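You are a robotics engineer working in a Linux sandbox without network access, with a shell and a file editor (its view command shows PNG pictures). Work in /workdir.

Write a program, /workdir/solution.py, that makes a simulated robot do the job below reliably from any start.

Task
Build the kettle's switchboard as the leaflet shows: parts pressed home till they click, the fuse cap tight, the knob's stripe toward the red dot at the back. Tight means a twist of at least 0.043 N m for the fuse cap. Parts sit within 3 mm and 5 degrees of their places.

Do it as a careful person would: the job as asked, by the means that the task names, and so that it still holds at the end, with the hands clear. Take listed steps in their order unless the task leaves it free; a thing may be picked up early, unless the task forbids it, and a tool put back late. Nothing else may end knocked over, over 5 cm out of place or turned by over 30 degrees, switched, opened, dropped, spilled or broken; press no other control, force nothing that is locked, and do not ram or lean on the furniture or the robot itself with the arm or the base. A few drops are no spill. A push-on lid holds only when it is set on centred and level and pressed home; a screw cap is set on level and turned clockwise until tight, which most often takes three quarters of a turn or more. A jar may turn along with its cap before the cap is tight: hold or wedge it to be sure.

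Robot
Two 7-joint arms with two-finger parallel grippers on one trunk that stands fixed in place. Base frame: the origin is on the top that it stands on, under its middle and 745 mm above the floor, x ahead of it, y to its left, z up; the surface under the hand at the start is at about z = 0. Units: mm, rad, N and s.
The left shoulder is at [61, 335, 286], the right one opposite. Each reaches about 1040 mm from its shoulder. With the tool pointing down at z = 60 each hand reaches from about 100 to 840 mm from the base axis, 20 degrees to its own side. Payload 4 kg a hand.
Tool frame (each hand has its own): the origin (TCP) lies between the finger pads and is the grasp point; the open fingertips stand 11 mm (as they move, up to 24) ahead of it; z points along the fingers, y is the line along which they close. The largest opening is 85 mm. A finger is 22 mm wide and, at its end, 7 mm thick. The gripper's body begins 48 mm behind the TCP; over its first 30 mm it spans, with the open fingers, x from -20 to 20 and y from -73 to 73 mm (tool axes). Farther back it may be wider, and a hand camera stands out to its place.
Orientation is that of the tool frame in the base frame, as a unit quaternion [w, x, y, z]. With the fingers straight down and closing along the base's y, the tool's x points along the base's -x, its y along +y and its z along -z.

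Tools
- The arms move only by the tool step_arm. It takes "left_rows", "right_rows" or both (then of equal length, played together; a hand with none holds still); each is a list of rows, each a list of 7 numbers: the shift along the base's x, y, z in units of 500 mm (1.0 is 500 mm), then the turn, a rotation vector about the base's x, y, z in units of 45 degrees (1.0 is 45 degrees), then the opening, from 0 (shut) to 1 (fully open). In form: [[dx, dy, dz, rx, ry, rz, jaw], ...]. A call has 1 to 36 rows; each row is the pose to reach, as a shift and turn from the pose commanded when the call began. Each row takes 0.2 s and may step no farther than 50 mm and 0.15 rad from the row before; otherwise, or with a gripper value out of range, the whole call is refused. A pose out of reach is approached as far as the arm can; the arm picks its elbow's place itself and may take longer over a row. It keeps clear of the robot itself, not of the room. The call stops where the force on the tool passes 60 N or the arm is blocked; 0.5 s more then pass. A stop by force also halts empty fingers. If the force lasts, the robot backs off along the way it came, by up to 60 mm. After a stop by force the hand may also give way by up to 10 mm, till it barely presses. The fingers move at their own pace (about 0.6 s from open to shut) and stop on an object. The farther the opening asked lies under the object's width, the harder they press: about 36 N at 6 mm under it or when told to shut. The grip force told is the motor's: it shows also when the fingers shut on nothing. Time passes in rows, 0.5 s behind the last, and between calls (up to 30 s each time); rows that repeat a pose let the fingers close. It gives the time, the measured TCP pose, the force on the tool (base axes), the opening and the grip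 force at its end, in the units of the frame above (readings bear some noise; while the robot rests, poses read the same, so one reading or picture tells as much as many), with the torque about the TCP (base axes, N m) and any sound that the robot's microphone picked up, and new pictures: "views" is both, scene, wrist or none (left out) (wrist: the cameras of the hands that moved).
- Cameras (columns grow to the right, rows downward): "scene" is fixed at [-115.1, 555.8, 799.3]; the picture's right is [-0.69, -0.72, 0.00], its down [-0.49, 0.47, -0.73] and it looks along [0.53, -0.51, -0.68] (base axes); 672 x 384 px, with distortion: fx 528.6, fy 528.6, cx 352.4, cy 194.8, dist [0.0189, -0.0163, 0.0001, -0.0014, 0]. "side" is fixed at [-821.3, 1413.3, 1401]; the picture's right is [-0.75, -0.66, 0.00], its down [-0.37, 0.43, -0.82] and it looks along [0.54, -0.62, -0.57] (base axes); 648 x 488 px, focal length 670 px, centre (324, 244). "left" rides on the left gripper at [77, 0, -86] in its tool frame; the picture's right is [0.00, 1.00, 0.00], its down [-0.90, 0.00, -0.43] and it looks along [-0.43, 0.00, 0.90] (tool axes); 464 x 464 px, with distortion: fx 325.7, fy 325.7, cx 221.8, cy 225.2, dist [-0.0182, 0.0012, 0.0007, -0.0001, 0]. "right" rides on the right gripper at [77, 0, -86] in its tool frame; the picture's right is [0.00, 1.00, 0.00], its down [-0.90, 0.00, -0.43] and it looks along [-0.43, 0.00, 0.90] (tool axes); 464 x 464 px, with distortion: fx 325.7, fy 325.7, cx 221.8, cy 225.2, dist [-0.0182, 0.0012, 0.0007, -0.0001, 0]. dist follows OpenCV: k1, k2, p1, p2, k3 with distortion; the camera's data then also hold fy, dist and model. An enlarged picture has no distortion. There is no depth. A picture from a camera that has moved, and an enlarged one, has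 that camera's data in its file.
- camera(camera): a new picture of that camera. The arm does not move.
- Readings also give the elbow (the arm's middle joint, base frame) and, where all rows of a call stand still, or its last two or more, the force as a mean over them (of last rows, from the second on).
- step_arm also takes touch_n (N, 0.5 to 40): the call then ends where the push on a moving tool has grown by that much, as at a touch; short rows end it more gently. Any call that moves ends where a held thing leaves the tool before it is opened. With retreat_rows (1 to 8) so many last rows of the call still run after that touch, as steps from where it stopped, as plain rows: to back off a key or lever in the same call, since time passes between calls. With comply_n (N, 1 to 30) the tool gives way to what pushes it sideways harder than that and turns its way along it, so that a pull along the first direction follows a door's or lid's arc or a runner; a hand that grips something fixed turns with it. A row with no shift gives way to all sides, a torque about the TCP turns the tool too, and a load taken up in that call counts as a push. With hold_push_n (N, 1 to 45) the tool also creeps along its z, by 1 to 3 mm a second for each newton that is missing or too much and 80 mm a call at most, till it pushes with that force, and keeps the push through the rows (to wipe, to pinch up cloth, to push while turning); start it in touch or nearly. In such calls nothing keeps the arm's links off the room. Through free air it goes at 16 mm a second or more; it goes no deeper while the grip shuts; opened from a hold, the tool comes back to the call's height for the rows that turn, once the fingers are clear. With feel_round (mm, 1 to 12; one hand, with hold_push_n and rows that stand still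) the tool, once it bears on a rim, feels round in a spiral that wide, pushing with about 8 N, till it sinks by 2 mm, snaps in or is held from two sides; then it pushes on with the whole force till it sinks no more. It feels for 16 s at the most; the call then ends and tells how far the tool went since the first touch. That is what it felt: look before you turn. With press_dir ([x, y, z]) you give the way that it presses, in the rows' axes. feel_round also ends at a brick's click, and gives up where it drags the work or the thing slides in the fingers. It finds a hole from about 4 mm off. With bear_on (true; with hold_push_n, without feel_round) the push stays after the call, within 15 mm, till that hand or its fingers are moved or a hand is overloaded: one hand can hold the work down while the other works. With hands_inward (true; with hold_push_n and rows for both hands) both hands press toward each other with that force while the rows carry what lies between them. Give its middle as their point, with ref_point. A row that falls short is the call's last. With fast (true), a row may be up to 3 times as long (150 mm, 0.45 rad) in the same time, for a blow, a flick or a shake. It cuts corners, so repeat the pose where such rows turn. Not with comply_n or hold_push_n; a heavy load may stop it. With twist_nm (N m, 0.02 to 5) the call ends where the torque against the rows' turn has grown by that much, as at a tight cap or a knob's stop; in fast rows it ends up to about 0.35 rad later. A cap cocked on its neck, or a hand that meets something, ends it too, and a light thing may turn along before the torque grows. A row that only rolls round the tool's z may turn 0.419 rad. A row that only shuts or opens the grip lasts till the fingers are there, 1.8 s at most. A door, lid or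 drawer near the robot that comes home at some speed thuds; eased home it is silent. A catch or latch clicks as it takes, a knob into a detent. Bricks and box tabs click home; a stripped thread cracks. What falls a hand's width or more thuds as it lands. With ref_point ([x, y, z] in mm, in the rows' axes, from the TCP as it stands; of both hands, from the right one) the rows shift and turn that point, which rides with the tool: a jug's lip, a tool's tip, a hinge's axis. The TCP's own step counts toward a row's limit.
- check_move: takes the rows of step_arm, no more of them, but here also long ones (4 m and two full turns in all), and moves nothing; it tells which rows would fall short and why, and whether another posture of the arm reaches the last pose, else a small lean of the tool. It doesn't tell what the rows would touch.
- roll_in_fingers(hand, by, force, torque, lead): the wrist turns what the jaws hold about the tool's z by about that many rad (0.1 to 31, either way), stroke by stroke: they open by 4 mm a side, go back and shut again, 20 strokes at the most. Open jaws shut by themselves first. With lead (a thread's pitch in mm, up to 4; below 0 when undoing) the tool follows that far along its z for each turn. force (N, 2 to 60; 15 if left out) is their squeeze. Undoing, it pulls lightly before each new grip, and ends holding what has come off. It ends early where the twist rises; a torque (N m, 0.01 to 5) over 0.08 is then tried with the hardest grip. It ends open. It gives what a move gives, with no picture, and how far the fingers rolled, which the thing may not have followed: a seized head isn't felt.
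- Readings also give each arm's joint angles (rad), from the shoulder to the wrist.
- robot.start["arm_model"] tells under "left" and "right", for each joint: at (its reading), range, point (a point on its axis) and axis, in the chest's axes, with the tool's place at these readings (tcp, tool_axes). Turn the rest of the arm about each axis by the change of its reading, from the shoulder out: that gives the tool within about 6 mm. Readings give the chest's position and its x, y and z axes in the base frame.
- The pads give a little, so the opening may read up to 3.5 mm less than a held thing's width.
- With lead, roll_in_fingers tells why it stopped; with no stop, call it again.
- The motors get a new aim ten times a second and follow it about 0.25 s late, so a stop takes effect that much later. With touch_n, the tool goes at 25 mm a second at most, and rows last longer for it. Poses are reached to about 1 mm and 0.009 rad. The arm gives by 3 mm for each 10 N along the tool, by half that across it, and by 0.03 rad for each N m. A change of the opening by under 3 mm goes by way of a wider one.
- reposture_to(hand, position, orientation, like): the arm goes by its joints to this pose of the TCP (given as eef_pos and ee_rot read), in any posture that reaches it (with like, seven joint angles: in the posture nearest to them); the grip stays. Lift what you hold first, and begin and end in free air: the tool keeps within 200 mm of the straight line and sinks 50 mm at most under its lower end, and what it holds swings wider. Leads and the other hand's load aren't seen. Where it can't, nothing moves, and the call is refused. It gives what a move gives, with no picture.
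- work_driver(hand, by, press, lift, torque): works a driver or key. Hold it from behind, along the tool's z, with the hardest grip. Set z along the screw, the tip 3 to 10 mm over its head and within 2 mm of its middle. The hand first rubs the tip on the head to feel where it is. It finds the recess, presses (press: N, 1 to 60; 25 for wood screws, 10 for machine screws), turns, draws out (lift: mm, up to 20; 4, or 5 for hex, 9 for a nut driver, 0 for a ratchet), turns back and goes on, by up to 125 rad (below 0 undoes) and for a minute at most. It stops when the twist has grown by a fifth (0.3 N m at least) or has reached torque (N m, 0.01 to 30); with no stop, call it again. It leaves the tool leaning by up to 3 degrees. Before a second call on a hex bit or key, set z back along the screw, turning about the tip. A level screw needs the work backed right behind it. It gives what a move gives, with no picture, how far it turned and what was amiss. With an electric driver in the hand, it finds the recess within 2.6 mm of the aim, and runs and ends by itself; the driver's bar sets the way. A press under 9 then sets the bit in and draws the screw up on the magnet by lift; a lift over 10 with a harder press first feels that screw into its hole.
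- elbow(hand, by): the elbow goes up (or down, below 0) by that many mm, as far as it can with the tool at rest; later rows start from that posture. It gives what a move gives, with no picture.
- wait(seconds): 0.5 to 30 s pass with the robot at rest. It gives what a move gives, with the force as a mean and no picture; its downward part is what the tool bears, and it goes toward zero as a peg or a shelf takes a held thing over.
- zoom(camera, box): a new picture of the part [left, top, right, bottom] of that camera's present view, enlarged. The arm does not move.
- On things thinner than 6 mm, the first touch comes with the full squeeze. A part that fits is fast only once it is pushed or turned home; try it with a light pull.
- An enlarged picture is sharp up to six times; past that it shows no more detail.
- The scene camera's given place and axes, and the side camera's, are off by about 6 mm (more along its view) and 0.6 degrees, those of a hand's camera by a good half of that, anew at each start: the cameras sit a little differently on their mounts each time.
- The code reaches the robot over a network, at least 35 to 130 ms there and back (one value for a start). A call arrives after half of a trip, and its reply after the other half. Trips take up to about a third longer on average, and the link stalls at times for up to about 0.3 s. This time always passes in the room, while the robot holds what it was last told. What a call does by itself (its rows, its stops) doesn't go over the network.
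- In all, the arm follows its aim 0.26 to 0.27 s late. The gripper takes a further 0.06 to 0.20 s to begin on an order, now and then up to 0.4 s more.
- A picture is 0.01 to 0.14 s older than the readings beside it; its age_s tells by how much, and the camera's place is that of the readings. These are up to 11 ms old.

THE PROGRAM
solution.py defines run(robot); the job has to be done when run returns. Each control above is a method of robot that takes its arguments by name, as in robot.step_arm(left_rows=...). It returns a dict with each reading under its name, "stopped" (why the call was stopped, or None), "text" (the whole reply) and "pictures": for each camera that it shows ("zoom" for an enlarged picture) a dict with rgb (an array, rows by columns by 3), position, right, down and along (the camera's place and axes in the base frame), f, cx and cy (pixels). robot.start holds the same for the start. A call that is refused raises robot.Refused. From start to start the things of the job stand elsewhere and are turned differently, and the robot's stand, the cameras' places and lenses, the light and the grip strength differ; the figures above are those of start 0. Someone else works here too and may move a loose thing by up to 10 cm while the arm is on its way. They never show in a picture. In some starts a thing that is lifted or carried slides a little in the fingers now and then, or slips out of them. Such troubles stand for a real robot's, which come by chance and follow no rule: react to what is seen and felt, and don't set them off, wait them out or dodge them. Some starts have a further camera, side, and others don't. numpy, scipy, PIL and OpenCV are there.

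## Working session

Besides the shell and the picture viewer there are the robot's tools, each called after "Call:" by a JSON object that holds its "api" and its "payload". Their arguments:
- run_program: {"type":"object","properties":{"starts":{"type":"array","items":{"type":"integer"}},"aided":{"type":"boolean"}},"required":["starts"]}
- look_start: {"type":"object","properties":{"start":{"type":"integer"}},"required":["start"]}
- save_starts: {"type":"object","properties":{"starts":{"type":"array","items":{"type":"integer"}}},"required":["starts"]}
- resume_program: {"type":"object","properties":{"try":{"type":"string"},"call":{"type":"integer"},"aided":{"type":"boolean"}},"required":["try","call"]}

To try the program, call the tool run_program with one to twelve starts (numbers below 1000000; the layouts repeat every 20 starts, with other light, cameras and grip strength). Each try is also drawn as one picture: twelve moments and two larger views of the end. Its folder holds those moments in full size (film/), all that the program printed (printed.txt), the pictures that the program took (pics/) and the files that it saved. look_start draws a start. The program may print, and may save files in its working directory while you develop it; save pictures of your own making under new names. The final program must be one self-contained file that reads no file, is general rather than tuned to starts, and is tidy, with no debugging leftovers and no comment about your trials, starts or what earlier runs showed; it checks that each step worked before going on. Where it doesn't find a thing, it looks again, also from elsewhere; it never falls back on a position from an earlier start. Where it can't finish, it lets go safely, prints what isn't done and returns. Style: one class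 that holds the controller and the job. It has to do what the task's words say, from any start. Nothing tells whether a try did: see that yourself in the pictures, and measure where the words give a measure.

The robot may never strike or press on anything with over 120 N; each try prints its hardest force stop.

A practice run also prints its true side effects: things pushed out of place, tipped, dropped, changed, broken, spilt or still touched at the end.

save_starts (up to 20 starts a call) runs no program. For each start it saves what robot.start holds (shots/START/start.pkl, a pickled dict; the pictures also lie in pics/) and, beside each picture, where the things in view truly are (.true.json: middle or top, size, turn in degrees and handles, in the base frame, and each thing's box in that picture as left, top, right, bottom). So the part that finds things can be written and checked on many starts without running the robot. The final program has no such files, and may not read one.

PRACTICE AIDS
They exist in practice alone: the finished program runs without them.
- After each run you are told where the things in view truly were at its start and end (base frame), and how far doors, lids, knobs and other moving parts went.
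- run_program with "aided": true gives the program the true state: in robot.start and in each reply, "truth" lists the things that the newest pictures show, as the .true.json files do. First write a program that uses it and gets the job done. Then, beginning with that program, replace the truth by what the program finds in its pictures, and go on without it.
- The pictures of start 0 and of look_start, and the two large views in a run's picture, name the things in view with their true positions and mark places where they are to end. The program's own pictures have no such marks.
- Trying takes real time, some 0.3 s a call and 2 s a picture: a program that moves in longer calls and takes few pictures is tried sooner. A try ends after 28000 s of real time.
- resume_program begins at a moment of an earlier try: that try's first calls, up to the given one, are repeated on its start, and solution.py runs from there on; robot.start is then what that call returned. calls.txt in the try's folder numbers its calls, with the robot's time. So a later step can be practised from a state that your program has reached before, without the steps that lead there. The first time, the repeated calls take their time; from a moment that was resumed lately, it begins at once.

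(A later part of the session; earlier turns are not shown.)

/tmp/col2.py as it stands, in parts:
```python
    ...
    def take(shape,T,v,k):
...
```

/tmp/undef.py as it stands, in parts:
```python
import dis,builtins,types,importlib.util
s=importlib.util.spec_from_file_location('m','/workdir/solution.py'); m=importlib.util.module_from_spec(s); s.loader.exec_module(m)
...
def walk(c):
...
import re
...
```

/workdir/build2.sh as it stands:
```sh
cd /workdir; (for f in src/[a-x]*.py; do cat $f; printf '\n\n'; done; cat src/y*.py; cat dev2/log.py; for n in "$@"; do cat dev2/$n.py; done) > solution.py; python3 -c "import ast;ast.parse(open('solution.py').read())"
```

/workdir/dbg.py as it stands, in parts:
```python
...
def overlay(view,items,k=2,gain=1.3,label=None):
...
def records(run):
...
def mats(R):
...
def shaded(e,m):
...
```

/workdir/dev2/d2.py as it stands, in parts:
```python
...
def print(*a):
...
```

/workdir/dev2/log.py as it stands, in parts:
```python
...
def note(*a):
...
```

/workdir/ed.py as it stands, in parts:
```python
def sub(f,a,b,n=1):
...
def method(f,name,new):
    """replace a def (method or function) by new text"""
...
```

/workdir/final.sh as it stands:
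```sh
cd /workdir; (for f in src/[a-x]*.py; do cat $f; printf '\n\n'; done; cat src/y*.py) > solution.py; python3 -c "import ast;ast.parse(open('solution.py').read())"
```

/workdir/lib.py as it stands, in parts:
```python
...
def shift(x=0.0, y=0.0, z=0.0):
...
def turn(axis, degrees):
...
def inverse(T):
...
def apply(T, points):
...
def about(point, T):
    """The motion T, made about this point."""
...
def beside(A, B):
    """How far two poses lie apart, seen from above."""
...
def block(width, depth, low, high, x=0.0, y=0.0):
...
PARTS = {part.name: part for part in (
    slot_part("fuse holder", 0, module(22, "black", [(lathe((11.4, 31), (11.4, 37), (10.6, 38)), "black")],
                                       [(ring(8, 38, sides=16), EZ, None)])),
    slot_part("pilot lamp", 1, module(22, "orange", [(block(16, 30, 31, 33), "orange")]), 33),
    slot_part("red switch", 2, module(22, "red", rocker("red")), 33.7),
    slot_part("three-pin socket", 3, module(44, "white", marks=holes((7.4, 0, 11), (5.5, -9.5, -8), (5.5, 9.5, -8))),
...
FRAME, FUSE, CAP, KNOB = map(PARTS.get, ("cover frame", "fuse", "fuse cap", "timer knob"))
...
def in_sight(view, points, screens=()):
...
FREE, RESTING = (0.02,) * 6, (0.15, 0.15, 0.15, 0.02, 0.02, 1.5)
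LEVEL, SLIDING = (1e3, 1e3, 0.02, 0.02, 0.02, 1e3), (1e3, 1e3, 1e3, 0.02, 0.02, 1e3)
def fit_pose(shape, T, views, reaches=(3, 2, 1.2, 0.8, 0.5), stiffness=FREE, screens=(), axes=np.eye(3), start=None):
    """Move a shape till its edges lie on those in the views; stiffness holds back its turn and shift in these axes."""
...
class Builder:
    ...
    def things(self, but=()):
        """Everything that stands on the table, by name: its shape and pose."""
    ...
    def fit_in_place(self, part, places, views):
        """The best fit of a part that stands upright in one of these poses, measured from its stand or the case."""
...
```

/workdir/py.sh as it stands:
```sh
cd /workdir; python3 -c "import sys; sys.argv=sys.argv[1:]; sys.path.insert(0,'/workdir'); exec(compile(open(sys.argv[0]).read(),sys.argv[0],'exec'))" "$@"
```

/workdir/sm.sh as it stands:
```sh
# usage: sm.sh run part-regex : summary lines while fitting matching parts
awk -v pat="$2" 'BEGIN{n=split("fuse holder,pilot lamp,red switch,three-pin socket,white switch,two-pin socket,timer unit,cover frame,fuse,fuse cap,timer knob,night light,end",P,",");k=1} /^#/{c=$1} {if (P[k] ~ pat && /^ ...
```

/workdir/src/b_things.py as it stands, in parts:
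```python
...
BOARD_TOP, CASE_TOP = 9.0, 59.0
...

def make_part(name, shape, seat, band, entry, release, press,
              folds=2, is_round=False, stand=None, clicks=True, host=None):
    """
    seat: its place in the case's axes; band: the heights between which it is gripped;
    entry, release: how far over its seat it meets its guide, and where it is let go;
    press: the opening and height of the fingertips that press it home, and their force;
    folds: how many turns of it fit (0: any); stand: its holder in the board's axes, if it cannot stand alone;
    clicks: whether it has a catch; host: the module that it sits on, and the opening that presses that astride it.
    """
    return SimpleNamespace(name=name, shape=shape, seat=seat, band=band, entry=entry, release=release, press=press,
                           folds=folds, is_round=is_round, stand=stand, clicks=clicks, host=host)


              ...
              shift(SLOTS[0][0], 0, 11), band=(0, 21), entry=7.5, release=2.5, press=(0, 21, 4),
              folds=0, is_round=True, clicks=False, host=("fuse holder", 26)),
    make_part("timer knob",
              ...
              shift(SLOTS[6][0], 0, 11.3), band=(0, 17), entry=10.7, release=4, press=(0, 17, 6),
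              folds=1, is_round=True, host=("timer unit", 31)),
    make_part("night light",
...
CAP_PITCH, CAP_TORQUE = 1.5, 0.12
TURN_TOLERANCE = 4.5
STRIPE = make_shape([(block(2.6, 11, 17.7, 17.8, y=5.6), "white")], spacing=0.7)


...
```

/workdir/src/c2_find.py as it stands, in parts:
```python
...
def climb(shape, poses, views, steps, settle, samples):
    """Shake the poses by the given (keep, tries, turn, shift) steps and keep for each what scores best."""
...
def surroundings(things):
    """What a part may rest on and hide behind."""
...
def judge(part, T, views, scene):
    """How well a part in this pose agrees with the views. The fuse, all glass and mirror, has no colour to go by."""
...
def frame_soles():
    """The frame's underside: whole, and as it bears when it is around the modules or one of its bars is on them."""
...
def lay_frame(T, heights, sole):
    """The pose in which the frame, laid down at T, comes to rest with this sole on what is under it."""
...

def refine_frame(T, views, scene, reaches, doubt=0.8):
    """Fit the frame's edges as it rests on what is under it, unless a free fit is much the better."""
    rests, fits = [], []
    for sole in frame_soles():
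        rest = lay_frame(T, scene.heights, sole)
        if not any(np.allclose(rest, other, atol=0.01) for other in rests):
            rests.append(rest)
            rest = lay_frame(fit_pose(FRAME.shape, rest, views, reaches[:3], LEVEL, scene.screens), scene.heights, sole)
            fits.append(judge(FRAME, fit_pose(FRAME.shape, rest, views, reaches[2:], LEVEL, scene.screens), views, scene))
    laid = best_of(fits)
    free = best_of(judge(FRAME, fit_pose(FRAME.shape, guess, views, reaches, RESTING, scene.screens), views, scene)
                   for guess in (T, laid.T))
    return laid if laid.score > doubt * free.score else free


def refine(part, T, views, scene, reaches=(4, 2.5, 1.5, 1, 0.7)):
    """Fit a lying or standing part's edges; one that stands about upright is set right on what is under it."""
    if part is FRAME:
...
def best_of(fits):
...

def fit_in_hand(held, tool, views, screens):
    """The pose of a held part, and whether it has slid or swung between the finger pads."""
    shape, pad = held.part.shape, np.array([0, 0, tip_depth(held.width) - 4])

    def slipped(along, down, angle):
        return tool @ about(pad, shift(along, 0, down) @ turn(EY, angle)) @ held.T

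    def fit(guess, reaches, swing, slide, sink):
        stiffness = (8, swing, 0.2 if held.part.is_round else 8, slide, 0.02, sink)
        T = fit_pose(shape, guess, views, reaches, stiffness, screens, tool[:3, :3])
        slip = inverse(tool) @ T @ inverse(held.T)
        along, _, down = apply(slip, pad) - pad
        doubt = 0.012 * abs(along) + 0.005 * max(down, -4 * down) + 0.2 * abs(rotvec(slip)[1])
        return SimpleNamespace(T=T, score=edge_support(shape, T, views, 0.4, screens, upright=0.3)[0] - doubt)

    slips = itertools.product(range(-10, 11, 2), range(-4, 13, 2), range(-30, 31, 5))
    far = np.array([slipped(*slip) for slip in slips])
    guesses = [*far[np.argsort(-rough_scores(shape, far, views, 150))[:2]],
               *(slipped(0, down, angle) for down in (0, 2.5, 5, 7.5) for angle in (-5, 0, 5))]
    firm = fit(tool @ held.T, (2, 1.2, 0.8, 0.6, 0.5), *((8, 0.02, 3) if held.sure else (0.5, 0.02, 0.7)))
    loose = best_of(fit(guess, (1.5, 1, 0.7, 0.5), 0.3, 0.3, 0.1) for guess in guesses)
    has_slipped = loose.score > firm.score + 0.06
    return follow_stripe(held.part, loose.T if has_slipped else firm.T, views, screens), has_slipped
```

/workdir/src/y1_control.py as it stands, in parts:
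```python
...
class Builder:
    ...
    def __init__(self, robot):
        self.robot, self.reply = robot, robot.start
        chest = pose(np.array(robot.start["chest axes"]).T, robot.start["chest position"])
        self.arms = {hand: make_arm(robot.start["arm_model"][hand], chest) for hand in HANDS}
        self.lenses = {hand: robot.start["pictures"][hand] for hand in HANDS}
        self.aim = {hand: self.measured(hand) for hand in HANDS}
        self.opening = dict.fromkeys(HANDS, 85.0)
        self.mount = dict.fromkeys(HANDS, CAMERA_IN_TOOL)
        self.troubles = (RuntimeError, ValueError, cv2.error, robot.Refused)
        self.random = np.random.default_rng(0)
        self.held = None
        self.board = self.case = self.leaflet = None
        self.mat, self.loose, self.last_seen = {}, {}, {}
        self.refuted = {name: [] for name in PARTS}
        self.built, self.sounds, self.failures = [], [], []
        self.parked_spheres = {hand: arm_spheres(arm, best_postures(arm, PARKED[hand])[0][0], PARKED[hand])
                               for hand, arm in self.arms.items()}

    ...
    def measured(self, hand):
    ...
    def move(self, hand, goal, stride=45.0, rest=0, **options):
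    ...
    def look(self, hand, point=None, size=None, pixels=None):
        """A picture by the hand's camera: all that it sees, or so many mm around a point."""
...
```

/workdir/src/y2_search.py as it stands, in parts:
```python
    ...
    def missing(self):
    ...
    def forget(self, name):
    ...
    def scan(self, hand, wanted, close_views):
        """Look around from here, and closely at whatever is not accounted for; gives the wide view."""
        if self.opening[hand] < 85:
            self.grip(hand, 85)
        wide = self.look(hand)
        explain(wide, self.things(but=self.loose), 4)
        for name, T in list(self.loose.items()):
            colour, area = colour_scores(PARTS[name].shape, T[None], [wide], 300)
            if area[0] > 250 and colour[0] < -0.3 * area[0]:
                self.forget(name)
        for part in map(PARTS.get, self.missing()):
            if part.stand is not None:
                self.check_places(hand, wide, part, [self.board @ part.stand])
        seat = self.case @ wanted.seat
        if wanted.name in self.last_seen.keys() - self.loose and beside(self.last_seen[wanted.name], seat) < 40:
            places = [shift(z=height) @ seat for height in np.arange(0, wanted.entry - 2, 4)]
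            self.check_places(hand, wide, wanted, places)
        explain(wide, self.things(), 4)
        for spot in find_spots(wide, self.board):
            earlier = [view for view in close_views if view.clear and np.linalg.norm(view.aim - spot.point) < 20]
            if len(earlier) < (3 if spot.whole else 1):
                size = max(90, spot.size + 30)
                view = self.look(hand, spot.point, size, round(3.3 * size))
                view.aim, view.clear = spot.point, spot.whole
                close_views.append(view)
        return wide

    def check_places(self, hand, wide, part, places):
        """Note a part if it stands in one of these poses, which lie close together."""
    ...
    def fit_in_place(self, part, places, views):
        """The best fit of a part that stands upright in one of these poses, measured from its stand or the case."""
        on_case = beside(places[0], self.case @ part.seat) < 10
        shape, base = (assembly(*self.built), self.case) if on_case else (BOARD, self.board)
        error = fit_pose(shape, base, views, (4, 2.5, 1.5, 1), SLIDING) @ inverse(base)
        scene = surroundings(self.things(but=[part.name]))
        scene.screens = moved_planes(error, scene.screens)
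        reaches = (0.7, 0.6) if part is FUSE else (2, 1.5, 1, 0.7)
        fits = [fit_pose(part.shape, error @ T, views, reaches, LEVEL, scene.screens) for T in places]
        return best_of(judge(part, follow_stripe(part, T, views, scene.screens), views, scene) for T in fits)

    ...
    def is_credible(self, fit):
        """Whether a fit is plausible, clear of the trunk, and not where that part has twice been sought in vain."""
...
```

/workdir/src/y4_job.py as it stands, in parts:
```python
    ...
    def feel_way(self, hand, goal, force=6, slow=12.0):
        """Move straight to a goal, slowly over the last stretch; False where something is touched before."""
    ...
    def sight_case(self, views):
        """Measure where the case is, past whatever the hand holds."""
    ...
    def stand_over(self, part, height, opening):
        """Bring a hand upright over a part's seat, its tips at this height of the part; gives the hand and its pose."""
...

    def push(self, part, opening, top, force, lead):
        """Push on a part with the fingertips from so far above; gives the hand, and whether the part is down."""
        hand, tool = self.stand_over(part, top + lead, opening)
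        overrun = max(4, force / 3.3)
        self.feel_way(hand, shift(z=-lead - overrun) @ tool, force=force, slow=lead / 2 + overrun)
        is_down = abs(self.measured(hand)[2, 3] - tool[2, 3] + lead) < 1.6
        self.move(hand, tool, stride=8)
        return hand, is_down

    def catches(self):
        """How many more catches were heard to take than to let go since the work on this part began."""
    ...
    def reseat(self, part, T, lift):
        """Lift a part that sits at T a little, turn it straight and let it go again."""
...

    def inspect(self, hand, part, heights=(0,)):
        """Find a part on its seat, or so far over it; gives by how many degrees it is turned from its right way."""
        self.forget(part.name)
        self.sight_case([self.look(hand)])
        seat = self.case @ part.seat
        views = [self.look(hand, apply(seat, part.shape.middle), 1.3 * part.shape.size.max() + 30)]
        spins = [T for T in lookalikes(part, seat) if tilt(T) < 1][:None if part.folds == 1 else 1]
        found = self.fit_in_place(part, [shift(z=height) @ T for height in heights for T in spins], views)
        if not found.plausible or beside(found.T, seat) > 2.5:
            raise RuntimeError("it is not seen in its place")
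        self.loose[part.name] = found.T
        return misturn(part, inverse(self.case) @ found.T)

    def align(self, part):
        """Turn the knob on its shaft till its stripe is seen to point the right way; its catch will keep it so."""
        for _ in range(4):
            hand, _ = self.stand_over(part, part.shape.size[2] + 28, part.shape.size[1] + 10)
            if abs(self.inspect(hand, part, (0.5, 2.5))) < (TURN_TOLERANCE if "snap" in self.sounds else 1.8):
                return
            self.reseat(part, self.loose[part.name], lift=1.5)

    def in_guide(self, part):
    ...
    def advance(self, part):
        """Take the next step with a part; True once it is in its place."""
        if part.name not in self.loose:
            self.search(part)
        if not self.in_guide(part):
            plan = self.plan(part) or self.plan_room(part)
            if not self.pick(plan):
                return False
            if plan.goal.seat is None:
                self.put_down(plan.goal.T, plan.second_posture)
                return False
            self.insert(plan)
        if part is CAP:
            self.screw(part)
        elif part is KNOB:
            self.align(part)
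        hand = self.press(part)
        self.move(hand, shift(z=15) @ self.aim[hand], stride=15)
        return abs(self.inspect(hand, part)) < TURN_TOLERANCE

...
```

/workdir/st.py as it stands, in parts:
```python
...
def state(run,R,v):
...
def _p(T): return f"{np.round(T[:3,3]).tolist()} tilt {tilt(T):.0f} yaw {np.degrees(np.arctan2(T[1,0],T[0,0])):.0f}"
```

```bash
cd /workdir && cat > /tmp/e1.py <<'E'
from ed import *
method('c2_find.py','refine_frame','''
def refine_frame(T, views, scene, reaches, doubt=0.8):
    """Fit the frame's edges as it rests on what is under it, unless a free fit is much the better."""
    def fit(guess, reaches, stiffness):
        return fit_pose(FRAME.shape, guess, views, reaches, stiffness, scene.screens)

    rests, fits = [], []
    for sole in frame_soles():
        rest = lay_frame(T, scene.heights, sole)
        if not any(np.allclose(rest, other, atol=0.01) for other in rests):
            rests.append(rest)
            rest = lay_frame(fit(rest, reaches[:3], LEVEL), scene.heights, sole)
            fits.append(judge(FRAME, fit(rest, reaches[2:], LEVEL), views, scene))
    laid = best_of(fits)
    free = best_of(judge(FRAME, fit(guess, reaches, RESTING), views, scene) for guess in (T, laid.T))
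    return laid if laid.score > doubt * free.score else free
''')
sub('c2_find.py','''def fit_in_hand(''','''def find_caught(part, seat, views, scene):
    """The best fit of a part that is caught, leaning, in or over its seat."""
    guesses = np.array([shift(z=height) @ seat @ about(part.shape.middle, turn(axis, angle))
                        for height in (6, 13, 20) for axis in (EX, EY) for angle in (-45, -30, -15, 15, 30, 45)])
    steps = [(keep, 20, (size, size, size), (size / 2, size / 2, size / 3))
             for keep, size in ((36, 8), (16, 6), (8, 4), (5, 2))]
    guesses = climb(part.shape, guesses, views, steps, lambda poses: poses, 200)
    return best_of(refine(part, T, views, scene) for T in guesses)


def fit_in_hand(''')
E
sh py.sh /tmp/e1.py; cat > /tmp/g2.py <<'E'
from st import *
from st import _p
run='041_start9'; R=records(run); m=mats(R)
ims=[]
for i,e in enumerate(R):
    if e['who']=='check_places' and e['n']>180 and len(ims)<4:
        b=state(run,R,i); v=shaded(e,m); part=PARTS['white switch']; t=[t for t in e['truth'] if t['name']==part.name][0]
        seat=b.case@part.seat; t0=time.process_time()
        up=b.fit_in_place(part,[shift(z=h)@seat for h in np.arange(0,18,4)],[v])
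        f=find_caught(part,seat,[v],surroundings(b.things()))
        print(e['n'],f"up {up.support:.2f} {up.score:.0f} | {f.support:.2f} {f.colour:.2f} {f.score:.0f}",_p(f.T),apply(f.T,part.shape.middle),f.T[:3,2],round(time.process_time()-t0,1))
        ims.append(cv2.resize(overlay(v,[(part.shape,f.T)],1),(450,450)))
print(t)
cv2.imwrite('/tmp/o.png',np.hstack(ims))
E
sh py.sh /tmp/g2.py
```

```text
191 up 0.42 2050 | 0.63 0.89 3044 [325.0, -122.0, 56.0] tilt 31 yaw -90 [ 333.572 -122.147   70.762] [ 0.517 -0.006  0.856] 0.6
210 up 0.41 2007 | 0.66 0.87 3141 [324.0, -122.0, 54.0] tilt 31 yaw -90 [ 332.667 -122.208   68.464] [0.518 0.01  0.855] 0.5
229 up 0.41 2030 | 0.69 0.89 3279 [324.0, -122.0, 52.0] tilt 31 yaw -90 [ 332.306 -121.613   66.794] [0.518 0.009 0.855] 0.4
248 up 0.42 2050 | 0.69 0.89 3257 [323.0, -122.0, 51.0] tilt 31 yaw -90 [ 332.3   -121.564   65.541] [0.52  0.009 0.854] 0.4
{'name': 'white switch', 'centre': [333.0, -121.0, 67.0], 'size': [22.0, 40.0, 34.0], 'yaw': 90.0, 'tilt': 32, 'foot_top_z': [42.0, 92.0]}
```

```bash
cd /workdir && cat > /tmp/e2.py <<'E'
from ed import *
sub('y2_search.py','''        for part in map(PARTS.get, self.missing()):
            if part.stand is not None:
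                self.check_places(hand, wide, part, [self.board @ part.stand])
        seat = self.case @ wanted.seat
        if wanted.name in self.last_seen.keys() - self.loose and beside(self.last_seen[wanted.name], seat) < 40:
            places = [shift(z=height) @ seat for height in np.arange(0, wanted.entry - 2, 4)]
            self.check_places(hand, wide, wanted, places)
''','''        for part in map(PARTS.get, self.missing()):
            if part.stand is not None:
                self.check_stand(wide, part)
        if wanted.name in self.last_seen.keys() - self.loose:
            self.check_seat(wide, wanted)
''')
method('y2_search.py','check_places','''
    def look_at_place(self, wide, part, place):
        """A close view of a place for a part, or none where the wide view does not show all of its top."""
        width, depth, height = part.shape.size
        if not in_sight(wide, apply(place, block(width, depth, height, height)),
                        surroundings(self.things()).screens).all():
            return []
        return [self.look(wide.hand, apply(place, part.shape.middle), max(90, 1.3 * part.shape.size.max()))]

    def check_stand(self, wide, part):
        """Note a part if it is on its stand."""
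        place = self.board @ part.stand
        views = self.look_at_place(wide, part, place)
        if views:
            found = self.fit_in_place(part, [place], views)
            if found.plausible and beside(found.T, place) < 5:
                self.loose[part.name] = found.T

    def check_seat(self, wide, part):
        """Note a part that was last near its seat if it sits in its guide or is caught there."""
        seat = self.case @ part.seat
        views = beside(self.last_seen[part.name], seat) < 40 and self.look_at_place(wide, part, seat)
        if views:
            self.sight_case([wide])
            seat = self.case @ part.seat
            found = self.fit_in_place(part, [shift(z=z) @ seat for z in np.arange(0, part.entry - 2, 4)], views)
            caught = find_caught(part, seat, views, surroundings(self.things())) if found.support < 0.6 else found
            if caught.plausible and caught.support > 0.5 and caught.score > 1.2 * found.score:
                self.loose[part.name] = caught.T
            elif found.plausible and beside(found.T, seat) < 5:
                self.loose[part.name] = found.T
''')
sub('y2_search.py','''        scene = surroundings(self.things(but=[part.name]))
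        views = [self.look(hand, apply(T, part.shape.middle), 1.3 * part.shape.size.max() + 40)]
''','''        middle = apply(T, part.shape.middle)
        if middle[2] > CASE_TOP - 10:
            self.sight_case([self.look(hand)])
        scene = surroundings(self.things(but=[part.name]))
        views = [self.look(hand, middle, 1.3 * part.shape.size.max() + 40)]
''')
method('y4_job.py','push','''
    def push(self, part, opening, top, force, lead):
        """Push on a part with the fingertips from so far above; True when the part is down."""
        hand, tool = self.stand_over(part, top + lead, opening)
        overrun = max(4, force / 3.3)
        self.feel_way(hand, shift(z=-lead - overrun) @ tool, force=force, slow=lead / 2 + overrun)
        is_down = abs(self.measured(hand)[2, 3] - tool[2, 3] + lead) < 1.6
        self.move(hand, tool, stride=8)
        return is_down
''')
method('y4_job.py','press','''
    def relatch(self, part):
        """Where a catch has let go during the work on a part, push the earlier ones home again, the nearest first."""
        for other in sorted(map(PARTS.get, self.built), key=lambda other: beside(other.seat, part.seat)):
            if "pop" in self.sounds and self.catches() < part.clicks and not other.is_round:
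                opening, top, force = other.press
                self.push(other, max(opening, ASTRIDE), top, force, part.shape.size[2] + 6)

    def press(self, part):
        """Press a part in its guide home, till its catch is heard to take."""
        opening, top, force = part.press
        is_down = False
        for more in (0, 6, 12):
            if is_down:
                self.reseat(part, self.case @ part.seat, lift=4)
            is_down = self.push(part, opening, top, min(force + more, 40), min(part.entry, part.release + 6) + 3)
            if is_down:
                self.relatch(part)
                if self.catches() >= part.clicks:
                    return
        if not is_down:
            self.is_stuck = not part.is_round
            self.forget(part.name)
            raise RuntimeError("it does not go home")
        print(f"The {part.name} sits at its depth, but its catch was not heard to take.")
''')
sub('y4_job.py','''    def inspect(self, hand, part, heights=(0,)):
        """Find a part on its seat, or so far over it; gives by how many degrees it is turned from its right way."""
        self.forget(part.name)
''','''    def inspect(self, part, opening, heights=(0,)):
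        """Find a part on its seat, or so far over it; gives by how many degrees it is turned from its right way."""
        hand, _ = self.stand_over(part, part.shape.size[2] + 28, opening)
        self.forget(part.name)
''')
sub('y4_job.py','''            hand, _ = self.stand_over(part, part.shape.size[2] + 28, part.shape.size[1] + 10)
            if abs(self.inspect(hand, part, (0.5, 2.5))) < (TURN_TOLERANCE if "snap" in self.sounds else 1.8):
''','''            error = self.inspect(part, part.shape.size[1] + 10, (0.5, 2.5))
            if abs(error) < (TURN_TOLERANCE if "snap" in self.sounds else 1.8):
''')
sub('y4_job.py','''        if not self.in_guide(part):
            plan''','''        is_stuck, self.is_stuck = self.is_stuck, False
        if is_stuck or not self.in_guide(part):
            plan''')
sub('y4_job.py','''        hand = self.press(part)
        self.move(hand, shift(z=15) @ self.aim[hand], stride=15)
        return abs(self.inspect(hand, part)) < TURN_TOLERANCE''','''        self.press(part)
        return abs(self.inspect(part, part.press[0])) < TURN_TOLERANCE''')
sub('y1_control.py','''        self.held = None
        self.board''','''        self.held, self.is_stuck = None, False
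        self.board''')
sub('b_things.py','''def make_part(name, shape, seat, band, entry, release, press,
              folds=2, is_round=False, stand=None, clicks=True, host=None):''','''def make_part(name, shape, seat, band, entry, release, press, folds=2, is_round=False, stand=None, clicks=True):''')
sub('b_things.py','''whether it has a catch; host: the module that it sits on, and the opening that presses that astride it.''','''whether it has a catch.''')
sub('b_things.py',''', clicks=clicks, host=host)''',''', clicks=clicks)''')
sub('b_things.py',''', host=("fuse holder", 26))''',''')''')
sub('b_things.py',''', host=("timer unit", 31))''',''')''')
sub('b_things.py','''TURN_TOLERANCE = 4.5
''','''TURN_TOLERANCE = 4.5
ASTRIDE = 31  # the opening at which the fingertips bear on a module beside its cap or knob
''')
E
sh py.sh /tmp/e2.py; grep -n "check_places\|inspect\|\.push\|'press'\|'push'" dev2/*.py | head -20; ls dev2; cat dev2/kn2.py; sed -n '/^def dump/,$p' dev2/log.py
```

```text
dev2/d2.py:27:_wrap('inspect',lambda b,r,h,part,*a: f"{part.name} {r:.1f} {b.sounds}")
dev2/kn2.py:3:_insp=Builder.inspect
dev2/kn2.py:8:Builder.inspect=_insp2
dev2/kn2.py:19:        self.move(hand, shift(z=15) @ self.aim[hand], stride=15); self.built.pop(); self.inspect(hand,KNOB); self.built.append(KNOB.name); del self.loose[KNOB.name]
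dev2/relatch.py:12:        note('@@ pull',h,pull(h),'press',[press(13,KNOB,17,0),press(25,KNOB,17,0),press(25,T_,31,31)])
big.py
cal.py
d1.py
d2.py
d3.py
drop.py
ik.py
kn2.py
knob.py
log.py
relatch.py
wall.py
x1.py

LIMIT=5000
_insp=Builder.inspect
def _insp2(self,hand,part,*a):
    r=_insp(self,hand,part,*a); t=[t for t in self.truth if t['name']==part.name]
    if t: note('@@',part.name,f"est {r:.1f} true {t[0]['yaw']+90:.1f} z {t[0]['foot_top_z'][0]} case {heading(self.case)+90:.1f}",self.sounds)
    return r
Builder.inspect=_insp2
_ins=Builder.insert
def _ins2(self,plan):
    if plan.part is KNOB:
        a=np.random.default_rng().choice([-9,-5,4,12]); note('@@ misturn',a); plan.goal.seat=plan.goal.seat@turn(EZ,a)
    _ins(self,plan)
Builder.insert=_ins2
def _build(self):
    self.survey(); self.fit(PARTS['timer unit']); self.fit(KNOB); note('@@',self.sounds)
    for i in range(2):
        self.reseat(KNOB,self.case@KNOB.seat,lift=4); note('@@ pulled',self.sounds); hand=self.press(KNOB); note('@@ pressed',self.sounds)
        self.move(hand, shift(z=15) @ self.aim[hand], stride=15); self.built.pop(); self.inspect(hand,KNOB); self.built.append(KNOB.name); del self.loose[KNOB.name]
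    self.recover()
Builder.build=_build
def dump():
    import resource
    note('real',round(_time.time()-_t0),'rss',resource.getrusage(0).ru_maxrss//1024)
```

```bash
cd /workdir && cat dev2/d2.py; cat > /tmp/e3.py <<'E'
from ed import *
sub('y2_search.py','''            caught = find_caught(part, seat, views, surroundings(self.things())) if found.support < 0.6 else found
            if caught.plausible and caught.support > 0.5 and caught.score > 1.2 * found.score:
''','''            is_doubtful = found.support < 0.6 and part is not FUSE
            caught = find_caught(part, seat, views, surroundings(self.things())) if is_doubtful else found
            if caught.support > 0.5 and caught.score > max(0, 1.2 * found.score) and self.is_credible(caught):
''')
E
sh py.sh /tmp/e3.py
```

```text
_print=print
def print(*a):
    note('PRINT',*a); _print(*a); e=_sys.exc_info()[1]
    if e is not None and type(e) is not RuntimeError and a[0]!='dev limit':
        import traceback; note(traceback.format_exc())
def _wrap(name,show):
    f=getattr(Builder,name)
    def g(self,*a,**k):
        r=f(self,*a,**k)
        try: note('>>',name,show(self,r,*a,**k))
        except Exception as e: note('>>',name,'?',repr(e))
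        return r
    setattr(Builder,name,g)
def _p(T): return f"{np.round(T[:3,3],1).tolist()} tilt {tilt(T):.1f} yaw {np.degrees(np.arctan2(T[1,0],T[0,0])):.1f}"
def _t(T): return f"{np.round(T[:3,3],2).tolist()} r{np.round(np.degrees(rotvec(T)),1).tolist()}"
_wrap('survey',lambda b,r: f"board {_p(b.board)} case {_p(b.case)} leaflet {_p(b.leaflet)}")
def _snap(b,tag):
    d={k:v for k,v in b.__dict__.items() if k not in('robot','troubles','lenses','reply','held','_rng')}; d['reply']={k:v for k,v in b.reply.items() if k!='pictures'}
    _pickle.dump(d,open(f'{tag}{b._n}.pkl','wb')); return ''
_wrap('search',lambda b,r,part: _snap(b,'state')+part.name+' '+'; '.join(f"{n} {_p(T)}" for n,T in b.loose.items()))
_wrap('plan',lambda b,r,part,**k: f"{part.name} none" if r is None else f"{part.name} {r.hand} cost {r.cost:.2f} w {r.width:.0f} spare {r.spare} grasp {_t(r.grasp@DOWN)} slant {slant(b.loose[part.name]@r.grasp):.0f} {'seat' if r.goal.seat is not None else 'rest'} {_p(r.goal.T)}")
_wrap('look_at_part',lambda b,r,h,part,T: f"{part.name} sup {r.support:.2f} col {r.colour:.2f} {_p(r.T)} moved {np.round(gap(r.T,T),1)}")
_wrap('sight_held',lambda b,r,v: f"{_t(DOWN@b.held.T)} sure {b.held.sure} at {_p(b.measured(b.held.hand)@b.held.T)}")
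_wrap('sight_case',lambda b,r,v: f"{r} {np.round(b.case[:3,3],2)} {np.degrees(np.arctan2(b.case[1,0],b.case[0,0])):.2f}")
_wrap('fit',lambda b,r,part: f"========== {part.name} done")
_wrap('fit_in_place',lambda b,r,part,places,v: f"{part.name} sup {r.support:.2f} col {r.colour:.2f} {_p(inverse(places[0])@r.T)}")
_wrap('inspect',lambda b,r,h,part,*a: f"{part.name} {r:.1f} {b.sounds}")
_foc=find_on_case
def find_on_case(part,*a):
    r=_foc(part,*a); note('>> find_on_case',f"{part.name} sup {r.support:.2f} col {r.colour:.2f} {_p(r.T)}"); return r
_fw=Builder.find_way
def _fw2(self,hand,goal,posture,roundabout=False):
    r=_fw(self,hand,goal,posture,roundabout)
    if r is None or r[1]: note('>> find_way',hand,'NONE' if r is None else f"swings {len(r[1])}",_p(self.aim[hand]),'->',_p(goal))
    if r is None:
        d={k:v for k,v in self.__dict__.items() if k not in('robot','troubles','lenses','reply','held')}; d['reply']={k:v for k,v in self.reply.items() if k!='pictures'}
        _pickle.dump((d,self.held and (self.held.part.name,self.held.T,self.held.hand),hand,goal,posture),open(f'way{self._n}.pkl','wb'))
    return r
Builder.find_way=_fw2
_reckon=Builder.reckon
def _reck(self,hand,path,arrived):
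    r=_reckon(self,hand,path,arrived); M=self.measured(hand); A=path[-1] if arrived else r
    _f.seek(_f.tell()-1); note(f" e={np.round(M[:3,3]-A[:3,3],1).tolist()}"); return r
Builder.reckon=_reck
class _Enough(Exception): pass
_advance=Builder.advance
def _adv(self,part):
    if self.reply['time_s']>LIMIT: raise _Enough()
    self._tries=getattr(self,'_tries',{}); self._tries[part.name]=self._tries.get(part.name,0)+1
    if self._tries[part.name]>12: raise _Enough()
    return _advance(self,part)
Builder.advance=_adv
LIMIT=1500
def run(robot):
    try: Builder(robot).build()
    except _Enough: print('dev limit')
    except BaseException:
        import traceback; note(traceback.format_exc()); raise
    finally: dump()
```

```bash
cd /workdir && sed -i 's/_wrap(.inspect.,lambda b,r,h,part,\*a/_wrap("inspect",lambda b,r,part,*a/' dev2/d2.py && cat >> dev2/d2.py <<'E'
_fc=find_caught
def find_caught(part,seat,*a):
    r=_fc(part,seat,*a); note('>> find_caught',f"{part.name} sup {r.support:.2f} col {r.colour:.2f} {_p(inverse(seat)@r.T)}"); return r
E
sh final.sh && python3 /tmp/undef.py; awk 'length>120{print FILENAME": "FNR}' src/*.py; sh build2.sh d2 drop
```

```text
unused ['run'] []
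unknown self. set()
```

Call:
{"api": "run_program", "payload": {"starts": [2,9,7,13], "aided": true}}

```text
start 2: the program ran to its end; ended at 824 s after 482 calls; force stops 0; side effects: none; picture: runs/042_start2/film.png
truly, at the start (base frame, mm): fuse middle [435.0, 200.0, 27.0], turned -90.0 degrees; fuse holder middle [258.0, 219.0, 28.0], turned -5.0 degrees; pilot lamp middle [374.0, -367.0, 26.0], turned 36.0 degrees; red switch middle [335.0, -295.0, 26.0], turned -72.0 degrees; three-pin socket middle [642.0, 141.0, 16.0], turned -100.0 degrees; white switch middle [299.0, 141.0, 26.0], turned -179.0 degrees; two-pin socket middle [531.0, 74.0, 16.0], turned 51.0 degrees; timer unit middle [169.0, -316.0, 26.0], turned -122.0 degrees; cover frame middle [255.0, -110.0, 24.0], turned -90.0 degrees; fuse cap middle [377.0, 285.0, 10.0], turned -1.0 degrees; timer knob middle [319.0, -387.0, 18.0], turned -117.0 degrees; night light middle [333.0, -449.0, 34.0], turned 95.0 degrees; leaflet middle [606.0, -200.0, 133.0], turned -91.0 degrees; switchboard case middle [380.0, -110.0, 34.0], turned -90.0 degrees; green work board middle [340.0, -110.0, 14.0], turned -90.0 degrees
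truly, at the end (base frame, mm): fuse middle [380.0, -9.0, 70.0], turned -128.0 degrees; fuse holder middle [380.0, -9.0, 58.0], turned -90.0 degrees; pilot lamp middle [381.0, -32.0, 56.0], turned 90.0 degrees; red switch middle [381.0, -54.0, 56.0], turned -90.0 degrees; three-pin socket middle [380.0, -88.0, 55.0], turned -90.0 degrees; white switch middle [380.0, -122.0, 56.0], turned 90.0 degrees; two-pin socket middle [380.0, -155.0, 55.0], turned 90.0 degrees; timer unit middle [380.0, -200.0, 60.0], turned -90.0 degrees; cover frame middle [380.0, -110.0, 64.0], turned -90.0 degrees; fuse cap middle [380.0, -9.0, 81.0], turned 129.0 degrees; timer knob middle [380.0, -200.0, 79.0], turned -91.0 degrees; night light middle [380.0, -155.0, 79.0], turned -90.0 degrees; steeping pan middle [295.0, 820.0, 25.0], turned -90.0 degrees; herb cup middle [90.0, 770.0, 29.0], turned -90.0 degrees
Trouble with the three-pin socket: it has left the fingers.
Trouble with the cover frame: it has left the fingers.
Trouble with the fuse: it has left the fingers.
Trouble with the fuse cap: it has left the fingers.
Trouble with the timer knob: it has left the fingers.
The switchboard is built.

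start 9: the program ran to its end; ended at 1675 s after 1143 calls; force stops 0; side effects: none; picture: runs/042_start9/film.png
truly, at the start (base frame, mm): fuse middle [385.0, 200.0, 27.0], turned -90.0 degrees; fuse holder middle [433.0, 153.0, 28.0], turned -99.0 degrees; pilot lamp middle [505.0, -469.0, 17.0], turned 56.0 degrees; red switch middle [227.0, -266.0, 26.0], turned -65.0 degrees; three-pin socket middle [98.0, -184.0, 16.0], turned -105.0 degrees; white switch middle [163.0, 115.0, 26.0], turned 164.0 degrees; two-pin socket middle [302.0, 281.0, 20.0], turned -131.0 degrees; timer unit middle [290.0, -459.0, 30.0], turned 57.0 degrees; cover frame middle [205.0, -110.0, 24.0], turned -90.0 degrees; fuse cap middle [338.0, 159.0, 20.0], turned 144.0 degrees; timer knob middle [338.0, -394.0, 18.0], turned -26.0 degrees; night light middle [426.0, -301.0, 34.0], turned -81.0 degrees; switchboard case middle [330.0, -110.0, 34.0], turned -90.0 degrees; green work board middle [290.0, -110.0, 14.0], turned -90.0 degrees; leaflet middle [560.0, -210.0, 133.0], turned -90.0 degrees
truly, at the end (base frame, mm): fuse middle [341.0, -14.0, 70.0], turned 47.0 degrees; fuse holder middle [340.0, -14.0, 58.0], turned -81.0 degrees; red switch middle [347.0, -59.0, 56.0], turned -81.0 degrees; three-pin socket middle [352.0, -92.0, 55.0], turned -81.0 degrees; white switch middle [357.0, -125.0, 56.0], turned 98.0 degrees; two-pin socket middle [362.0, -159.0, 55.0], turned -81.0 degrees; timer unit middle [369.0, -203.0, 60.0], turned -81.0 degrees; cover frame middle [355.0, -114.0, 64.0], turned -81.0 degrees; fuse cap middle [340.0, -14.0, 81.0], turned 154.0 degrees; timer knob middle [369.0, -203.0, 79.0], turned -81.0 degrees; night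 light middle [362.0, -159.0, 79.0], turned -81.0 degrees; steeping pan middle [245.0, 820.0, 25.0], turned -90.0 degrees
Trouble with the white switch: it has left the fingers.
Trouble with the white switch: it is not where it was seen.
Trouble with the white switch: it is not to be seen.
Trouble with the white switch: it is not where it was seen.
Trouble with the white switch: it is not to be seen.
Trouble with the two-pin socket: it has left the fingers.
Trouble with the two-pin socket: it has left the fingers.
Trouble with the cover frame: it has left the fingers.
Trouble with the cover frame: it has left the fingers.
Trouble with the cover frame: the case was not where it had been.
Trouble with the fuse: it has left the fingers.
Trouble with the fuse cap: it has left the fingers.
Trouble with the timer knob: it has left the fingers.
The switchboard is built.

start 7: the program ran to its end; ended at 1068 s after 659 calls; force stops 0; side effects: none; picture: runs/042_start7/film.png
truly, at the start (base frame, mm): fuse middle [435.0, 350.0, 27.0], turned -90.0 degrees; fuse holder middle [400.0, 361.0, 28.0], turned -179.0 degrees; pilot lamp middle [336.0, -294.0, 26.0], turned -65.0 degrees; red switch middle [378.0, -222.0, 26.0], turned -167.0 degrees; three-pin socket middle [158.0, 106.0, 16.0], turned -57.0 degrees; white switch middle [168.0, 229.0, 17.0], turned -31.0 degrees; two-pin socket middle [576.0, 300.0, 16.0], turned 174.0 degrees; timer unit middle [303.0, -142.0, 30.0], turned 151.0 degrees; cover frame middle [255.0, 40.0, 24.0], turned -90.0 degrees; fuse cap middle [261.0, 304.0, 20.0], turned 144.0 degrees; timer knob middle [272.0, -328.0, 18.0], turned -157.0 degrees; night light middle [401.0, -365.0, 25.0], turned 173.0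 degrees; switchboard case middle [380.0, 40.0, 34.0], turned -90.0 degrees; green work board middle [340.0, 40.0, 14.0], turned -90.0 degrees; leaflet middle [608.0, -65.0, 133.0], turned -91.0 degrees
truly, at the end (base frame, mm): fuse middle [380.0, 141.0, 70.0], turned -148.0 degrees; fuse holder middle [380.0, 141.0, 58.0], turned 90.0 degrees; pilot lamp middle [380.0, 119.0, 56.0], turned -90.0 degrees; red switch middle [380.0, 96.0, 56.0], turned -90.0 degrees; three-pin socket middle [380.0, 62.0, 55.0], turned -90.0 degrees; white switch middle [380.0, 29.0, 56.0], turned -90.0 degrees; two-pin socket middle [380.0, -5.0, 55.0], turned 90.0 degrees; timer unit middle [380.0, -49.0, 60.0], turned -90.0 degrees; cover frame middle [380.0, 40.0, 64.0], turned -90.0 degrees; fuse cap middle [380.0, 141.0, 81.0], turned 151.0 degrees; timer knob middle [380.0, -49.0, 79.0], turned -89.0 degrees; night light middle [380.0, -4.0, 79.0], turned 90.0 degrees
Trouble with the fuse holder: it has left the fingers.
Trouble with the white switch: it has left the fingers.
Trouble with the white switch: the fingers did not close on it as they should.
Trouble with the white switch: the fingers did not close on it as they should.
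Trouble with the white switch: it is not where it was seen.
Trouble with the white switch: it does not enter its place.
Trouble with the cover frame: it has left the fingers.
Trouble with the fuse: it has left the fingers.
Trouble with the fuse cap: it has left the fingers.
Trouble with the fuse cap: it is not where it was seen.
Trouble with the fuse cap: it is not where it was seen.
Trouble with the night light: it has left the fingers.
The switchboard is built.

start 13: the program ran to its end; ended at 505 s after 338 calls; force stops 0; side effects: none; picture: runs/042_start13/film.png
truly, at the start (base frame, mm): fuse middle [385.0, 350.0, 27.0], turned -90.0 degrees; fuse holder middle [92.0, 117.0, 19.0], turned 125.0 degrees; pilot lamp middle [150.0, -172.0, 26.0], turned -18.0 degrees; red switch middle [370.0, -143.0, 26.0], turned 158.0 degrees; three-pin socket middle [512.0, 257.0, 16.0], turned 139.0 degrees; white switch middle [159.0, 252.0, 26.0], turned 58.0 degrees; two-pin socket middle [310.0, 404.0, 25.0], turned -2.0 degrees; timer unit middle [347.0, -225.0, 30.0], turned 81.0 degrees; cover frame middle [205.0, 40.0, 24.0], turned -90.0 degrees; fuse cap middle [368.0, 397.0, 20.0], turned -13.0 degrees; timer knob middle [300.0, -164.0, 18.0], turned 8.0 degrees; night light middle [212.0, -114.0, 34.0], turned 175.0 degrees; leaflet middle [563.0, -33.0, 133.0], turned -89.0 degrees; switchboard case middle [330.0, 40.0, 34.0], turned -90.0 degrees; green work board middle [290.0, 40.0, 14.0], turned -90.0 degrees
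truly, at the end (base frame, mm): fuse middle [385.0, 350.0, 27.0], turned -90.0 degrees; fuse holder middle [330.0, 141.0, 58.0], turned 90.0 degrees; pilot lamp middle [330.0, 118.0, 56.0], turned -89.0 degrees; red switch middle [330.0, 96.0, 56.0], turned 90.0 degrees; three-pin socket middle [407.0, 144.0, 25.0], turned 5.0 degrees; white switch middle [159.0, 252.0, 26.0], turned 58.0 degrees; two-pin socket middle [310.0, 404.0, 25.0], turned -2.0 degrees; timer unit middle [347.0, -225.0, 30.0], turned 81.0 degrees; cover frame middle [205.0, 40.0, 24.0], turned -90.0 degrees; fuse cap middle [368.0, 397.0, 20.0], turned -13.0 degrees; timer knob middle [300.0, -164.0, 18.0], turned 8.0 degrees; night light middle [212.0, -114.0, 34.0], turned 175.0 degrees; switchboard case middle [330.0, 40.0, 34.0], turned -90.0 degrees; green work board middle [290.0, 40.0, 14.0], turned -90.0 degrees; leaflet middle [563.0, -33.0, 133.0], turned -89.0 degrees
Trouble with the three-pin socket: it has left the fingers.
Trouble with the three-pin socket: it does not go home.
Trouble with the three-pin socket: it is not where it was seen.
Trouble with the three-pin socket: it does not go home.
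Trouble with the three-pin socket: the fingers did not close on it as they should.
Trouble with the three-pin socket: it does not go home.
Trouble with the three-pin socket: it is not where it was seen.
Trouble with the three-pin socket: it does not go home.
Trouble with the three-pin socket: it is not where it was seen.
Trouble with the three-pin socket: it does not go home.
Trouble with the three-pin socket: it is not where it was seen.
dev limit
```

```bash
cd /workdir && sh sm.sh 042_start13 'three' 190 | grep -v "search" | head -60
```

```text
#146 plan three-pin socket left cost 0.40 w 40 spare 18 grasp [0.0,0.0,40.53] r[0.0,0.0,180.0] slant 0 seat [330.1,61.8,49.0] tilt 0.0 yaw -89.9
#150 look_at_part three-pin socket sup 0.82 col 0.83 [513.0,257.7,0.0] tilt 0.0 yaw 139.2 moved [1.  0.2]
#155 DROP three-pin socket [406.9,143.5,96.0] tilt 0.3 yaw 5.2
#158 PRINT Trouble with the three-pin socket: it has left the fingers.
#162 fit_in_place three-pin socket sup 0.40 col 0.82 [0.6,-1.4,4.0] tilt 0.0 yaw 0.0
#162 find_caught three-pin socket sup 0.43 col 0.72 [-1.3,0.6,20.0] tilt 0.0 yaw 1.3
#178 PRINT Trouble with the three-pin socket: it does not go home.
#183 fit_in_place three-pin socket sup 0.35 col 0.81 [-0.2,-0.4,8.0] tilt 0.0 yaw 0.1
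#183 find_caught three-pin socket sup 0.45 col 0.71 [-1.4,0.7,20.0] tilt 0.0 yaw 0.2
#188 fit_in_place three-pin socket sup 0.38 col 0.64 [-0.6,2.6,16.0] tilt 0.0 yaw 0.0
#188 find_caught three-pin socket sup 0.49 col 0.66 [-1.3,0.6,23.6] tilt 16.1 yaw 0.4
#188 plan three-pin socket right cost 0.25 w 40 spare 18 grasp [0.0,0.0,40.53] r[0.0,0.0,0.0] slant 0 seat [329.3,63.8,49.0] tilt 0.0 yaw -89.8
#192 look_at_part three-pin socket sup 0.26 col 0.66 [327.8,55.2,56.8] tilt 23.0 yaw 7.8 moved [10.2 97.9]
#192 PRINT Trouble with the three-pin socket: it is not where it was seen.
#196 fit_in_place three-pin socket sup 0.36 col 0.83 [-0.2,0.1,12.0] tilt 0.0 yaw 0.1
#196 find_caught three-pin socket sup 0.43 col 0.72 [-1.6,-2.2,20.0] tilt 0.0 yaw 0.1
#213 PRINT Trouble with the three-pin socket: it does not go home.
#218 fit_in_place three-pin socket sup 0.33 col 0.74 [-0.5,0.6,12.0] tilt 0.0 yaw 0.1
#218 find_caught three-pin socket sup 0.44 col 0.73 [-1.3,-1.4,20.0] tilt 0.0 yaw 0.2
#223 fit_in_place three-pin socket sup 0.38 col 0.64 [-1.2,1.6,16.0] tilt 0.0 yaw -0.0
#223 find_caught three-pin socket sup 0.42 col 0.66 [0.3,0.5,20.4] tilt 16.1 yaw -0.1
#223 plan three-pin socket right cost 0.26 w 40 spare 18 grasp [0.0,0.0,40.53] r[0.0,0.0,0.0] slant 0 seat [330.1,63.9,49.0] tilt 0.0 yaw -89.8
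#227 look_at_part three-pin socket sup 0.48 col 0.53 [336.1,62.2,59.0] tilt 0.0 yaw 90.3 moved [  6.6 179.8]
#227 plan three-pin socket right cost 0.39 w 40 spare 18 grasp [0.0,0.0,40.53] r[0.0,0.0,180.0] slant 0 seat [329.7,63.9,49.0] tilt 0.0 yaw -89.6
#230 look_at_part three-pin socket sup 0.44 col 0.53 [337.1,61.5,59.0] tilt 0.0 yaw 90.4 moved [1.2 0. ]
#234 PRINT Trouble with the three-pin socket: the fingers did not close on it as they should.
#239 fit_in_place three-pin socket sup 0.35 col 0.83 [-0.4,0.5,12.0] tilt 0.0 yaw -0.0
#239 find_caught three-pin socket sup 0.48 col 0.71 [-2.9,2.3,30.9] tilt 0.0 yaw 0.1
#244 fit_in_place three-pin socket sup 0.38 col 0.63 [-0.8,2.0,16.0] tilt 0.0 yaw 0.0
#244 find_caught three-pin socket sup 0.43 col 0.66 [2.5,0.9,23.9] tilt 17.2 yaw -0.2
#256 PRINT Trouble with the three-pin socket: it does not go home.
#261 fit_in_place three-pin socket sup 0.34 col 0.73 [-1.0,-0.1,16.0] tilt 0.0 yaw 0.1
#261 find_caught three-pin socket sup 0.44 col 0.73 [-1.4,-1.4,20.0] tilt 0.0 yaw 0.1
#266 fit_in_place three-pin socket sup 0.38 col 0.64 [-0.8,2.3,16.0] tilt 0.0 yaw -0.0
#266 find_caught three-pin socket sup 0.45 col 0.66 [0.7,1.2,21.1] tilt 16.1 yaw -0.2
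#266 plan three-pin socket left cost 0.15 w 40 spare 18 grasp [0.0,0.0,40.53] r[0.0,0.0,180.0] slant 0 seat [330.2,63.7,49.0] tilt 0.0 yaw -89.8
#269 look_at_part three-pin socket sup 0.33 col 0.56 [337.8,44.5,59.0] tilt 0.0 yaw -89.8 moved [21.  0.]
#269 PRINT Trouble with the three-pin socket: it is not where it was seen.
#273 fit_in_place three-pin socket sup 0.35 col 0.82 [-0.4,0.5,12.0] tilt 0.0 yaw -0.0
#273 find_caught three-pin socket sup 0.43 col 0.73 [-1.1,-1.7,20.0] tilt 0.0 yaw 0.0
#277 fit_in_place three-pin socket sup 0.38 col 0.64 [-0.7,3.1,16.0] tilt 0.0 yaw -0.2
#277 find_caught three-pin socket sup 0.43 col 0.64 [0.4,-0.2,24.2] tilt 14.0 yaw -0.4
#289 PRINT Trouble with the three-pin socket: it does not go home.
#294 fit_in_place three-pin socket sup 0.35 col 0.82 [0.2,-0.4,8.0] tilt 0.0 yaw 0.1
#294 find_caught three-pin socket sup 0.39 col 0.73 [-1.0,-1.0,20.0] tilt 0.0 yaw 0.2
#299 fit_in_place three-pin socket sup 0.39 col 0.64 [-0.7,1.8,16.0] tilt 0.0 yaw 0.0
#299 find_caught three-pin socket sup 0.52 col 0.67 [0.3,0.5,24.6] tilt 16.6 yaw -0.3
#299 plan three-pin socket left cost 0.15 w 40 spare 18 grasp [0.0,0.0,40.53] r[0.0,0.0,180.0] slant 0 seat [330.1,64.0,49.0] tilt 0.0 yaw -89.8
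#302 look_at_part three-pin socket sup 0.36 col 0.56 [337.7,44.5,59.0] tilt 0.0 yaw 90.2 moved [ 21.4 179.9]
#302 PRINT Trouble with the three-pin socket: it is not where it was seen.
#306 fit_in_place three-pin socket sup 0.34 col 0.73 [-1.0,-0.2,16.0] tilt 0.0 yaw 0.1
#306 find_caught three-pin socket sup 0.44 col 0.73 [-1.3,-1.5,20.0] tilt 0.0 yaw 0.2
#311 fit_in_place three-pin socket sup 0.39 col 0.63 [-0.9,2.0,16.0] tilt 0.0 yaw 0.0
#311 find_caught three-pin socket sup 0.50 col 0.67 [0.3,0.8,23.9] tilt 16.2 yaw -0.2
#323 PRINT Trouble with the three-pin socket: it does not go home.
#328 fit_in_place three-pin socket sup 0.35 col 0.83 [-0.6,0.5,12.0] tilt 0.0 yaw 0.1
#328 find_caught three-pin socket sup 0.43 col 0.72 [-2.1,-11.0,27.6] tilt 23.5 yaw 0.4
#334 fit_in_place three-pin socket sup 0.38 col 0.65 [-1.4,2.0,16.0] tilt 0.0 yaw 0.0
#334 find_caught three-pin socket sup 0.46 col 0.64 [0.3,1.2,18.4] tilt 15.5 yaw -0.1
#335 plan three-pin socket left cost 0.16 w 40 spare 18 grasp [0.0,0.0,40.53] r[0.0,0.0,180.0] slant 0 seat [329.5,63.5,49.0] tilt 0.0 yaw -89.8
```

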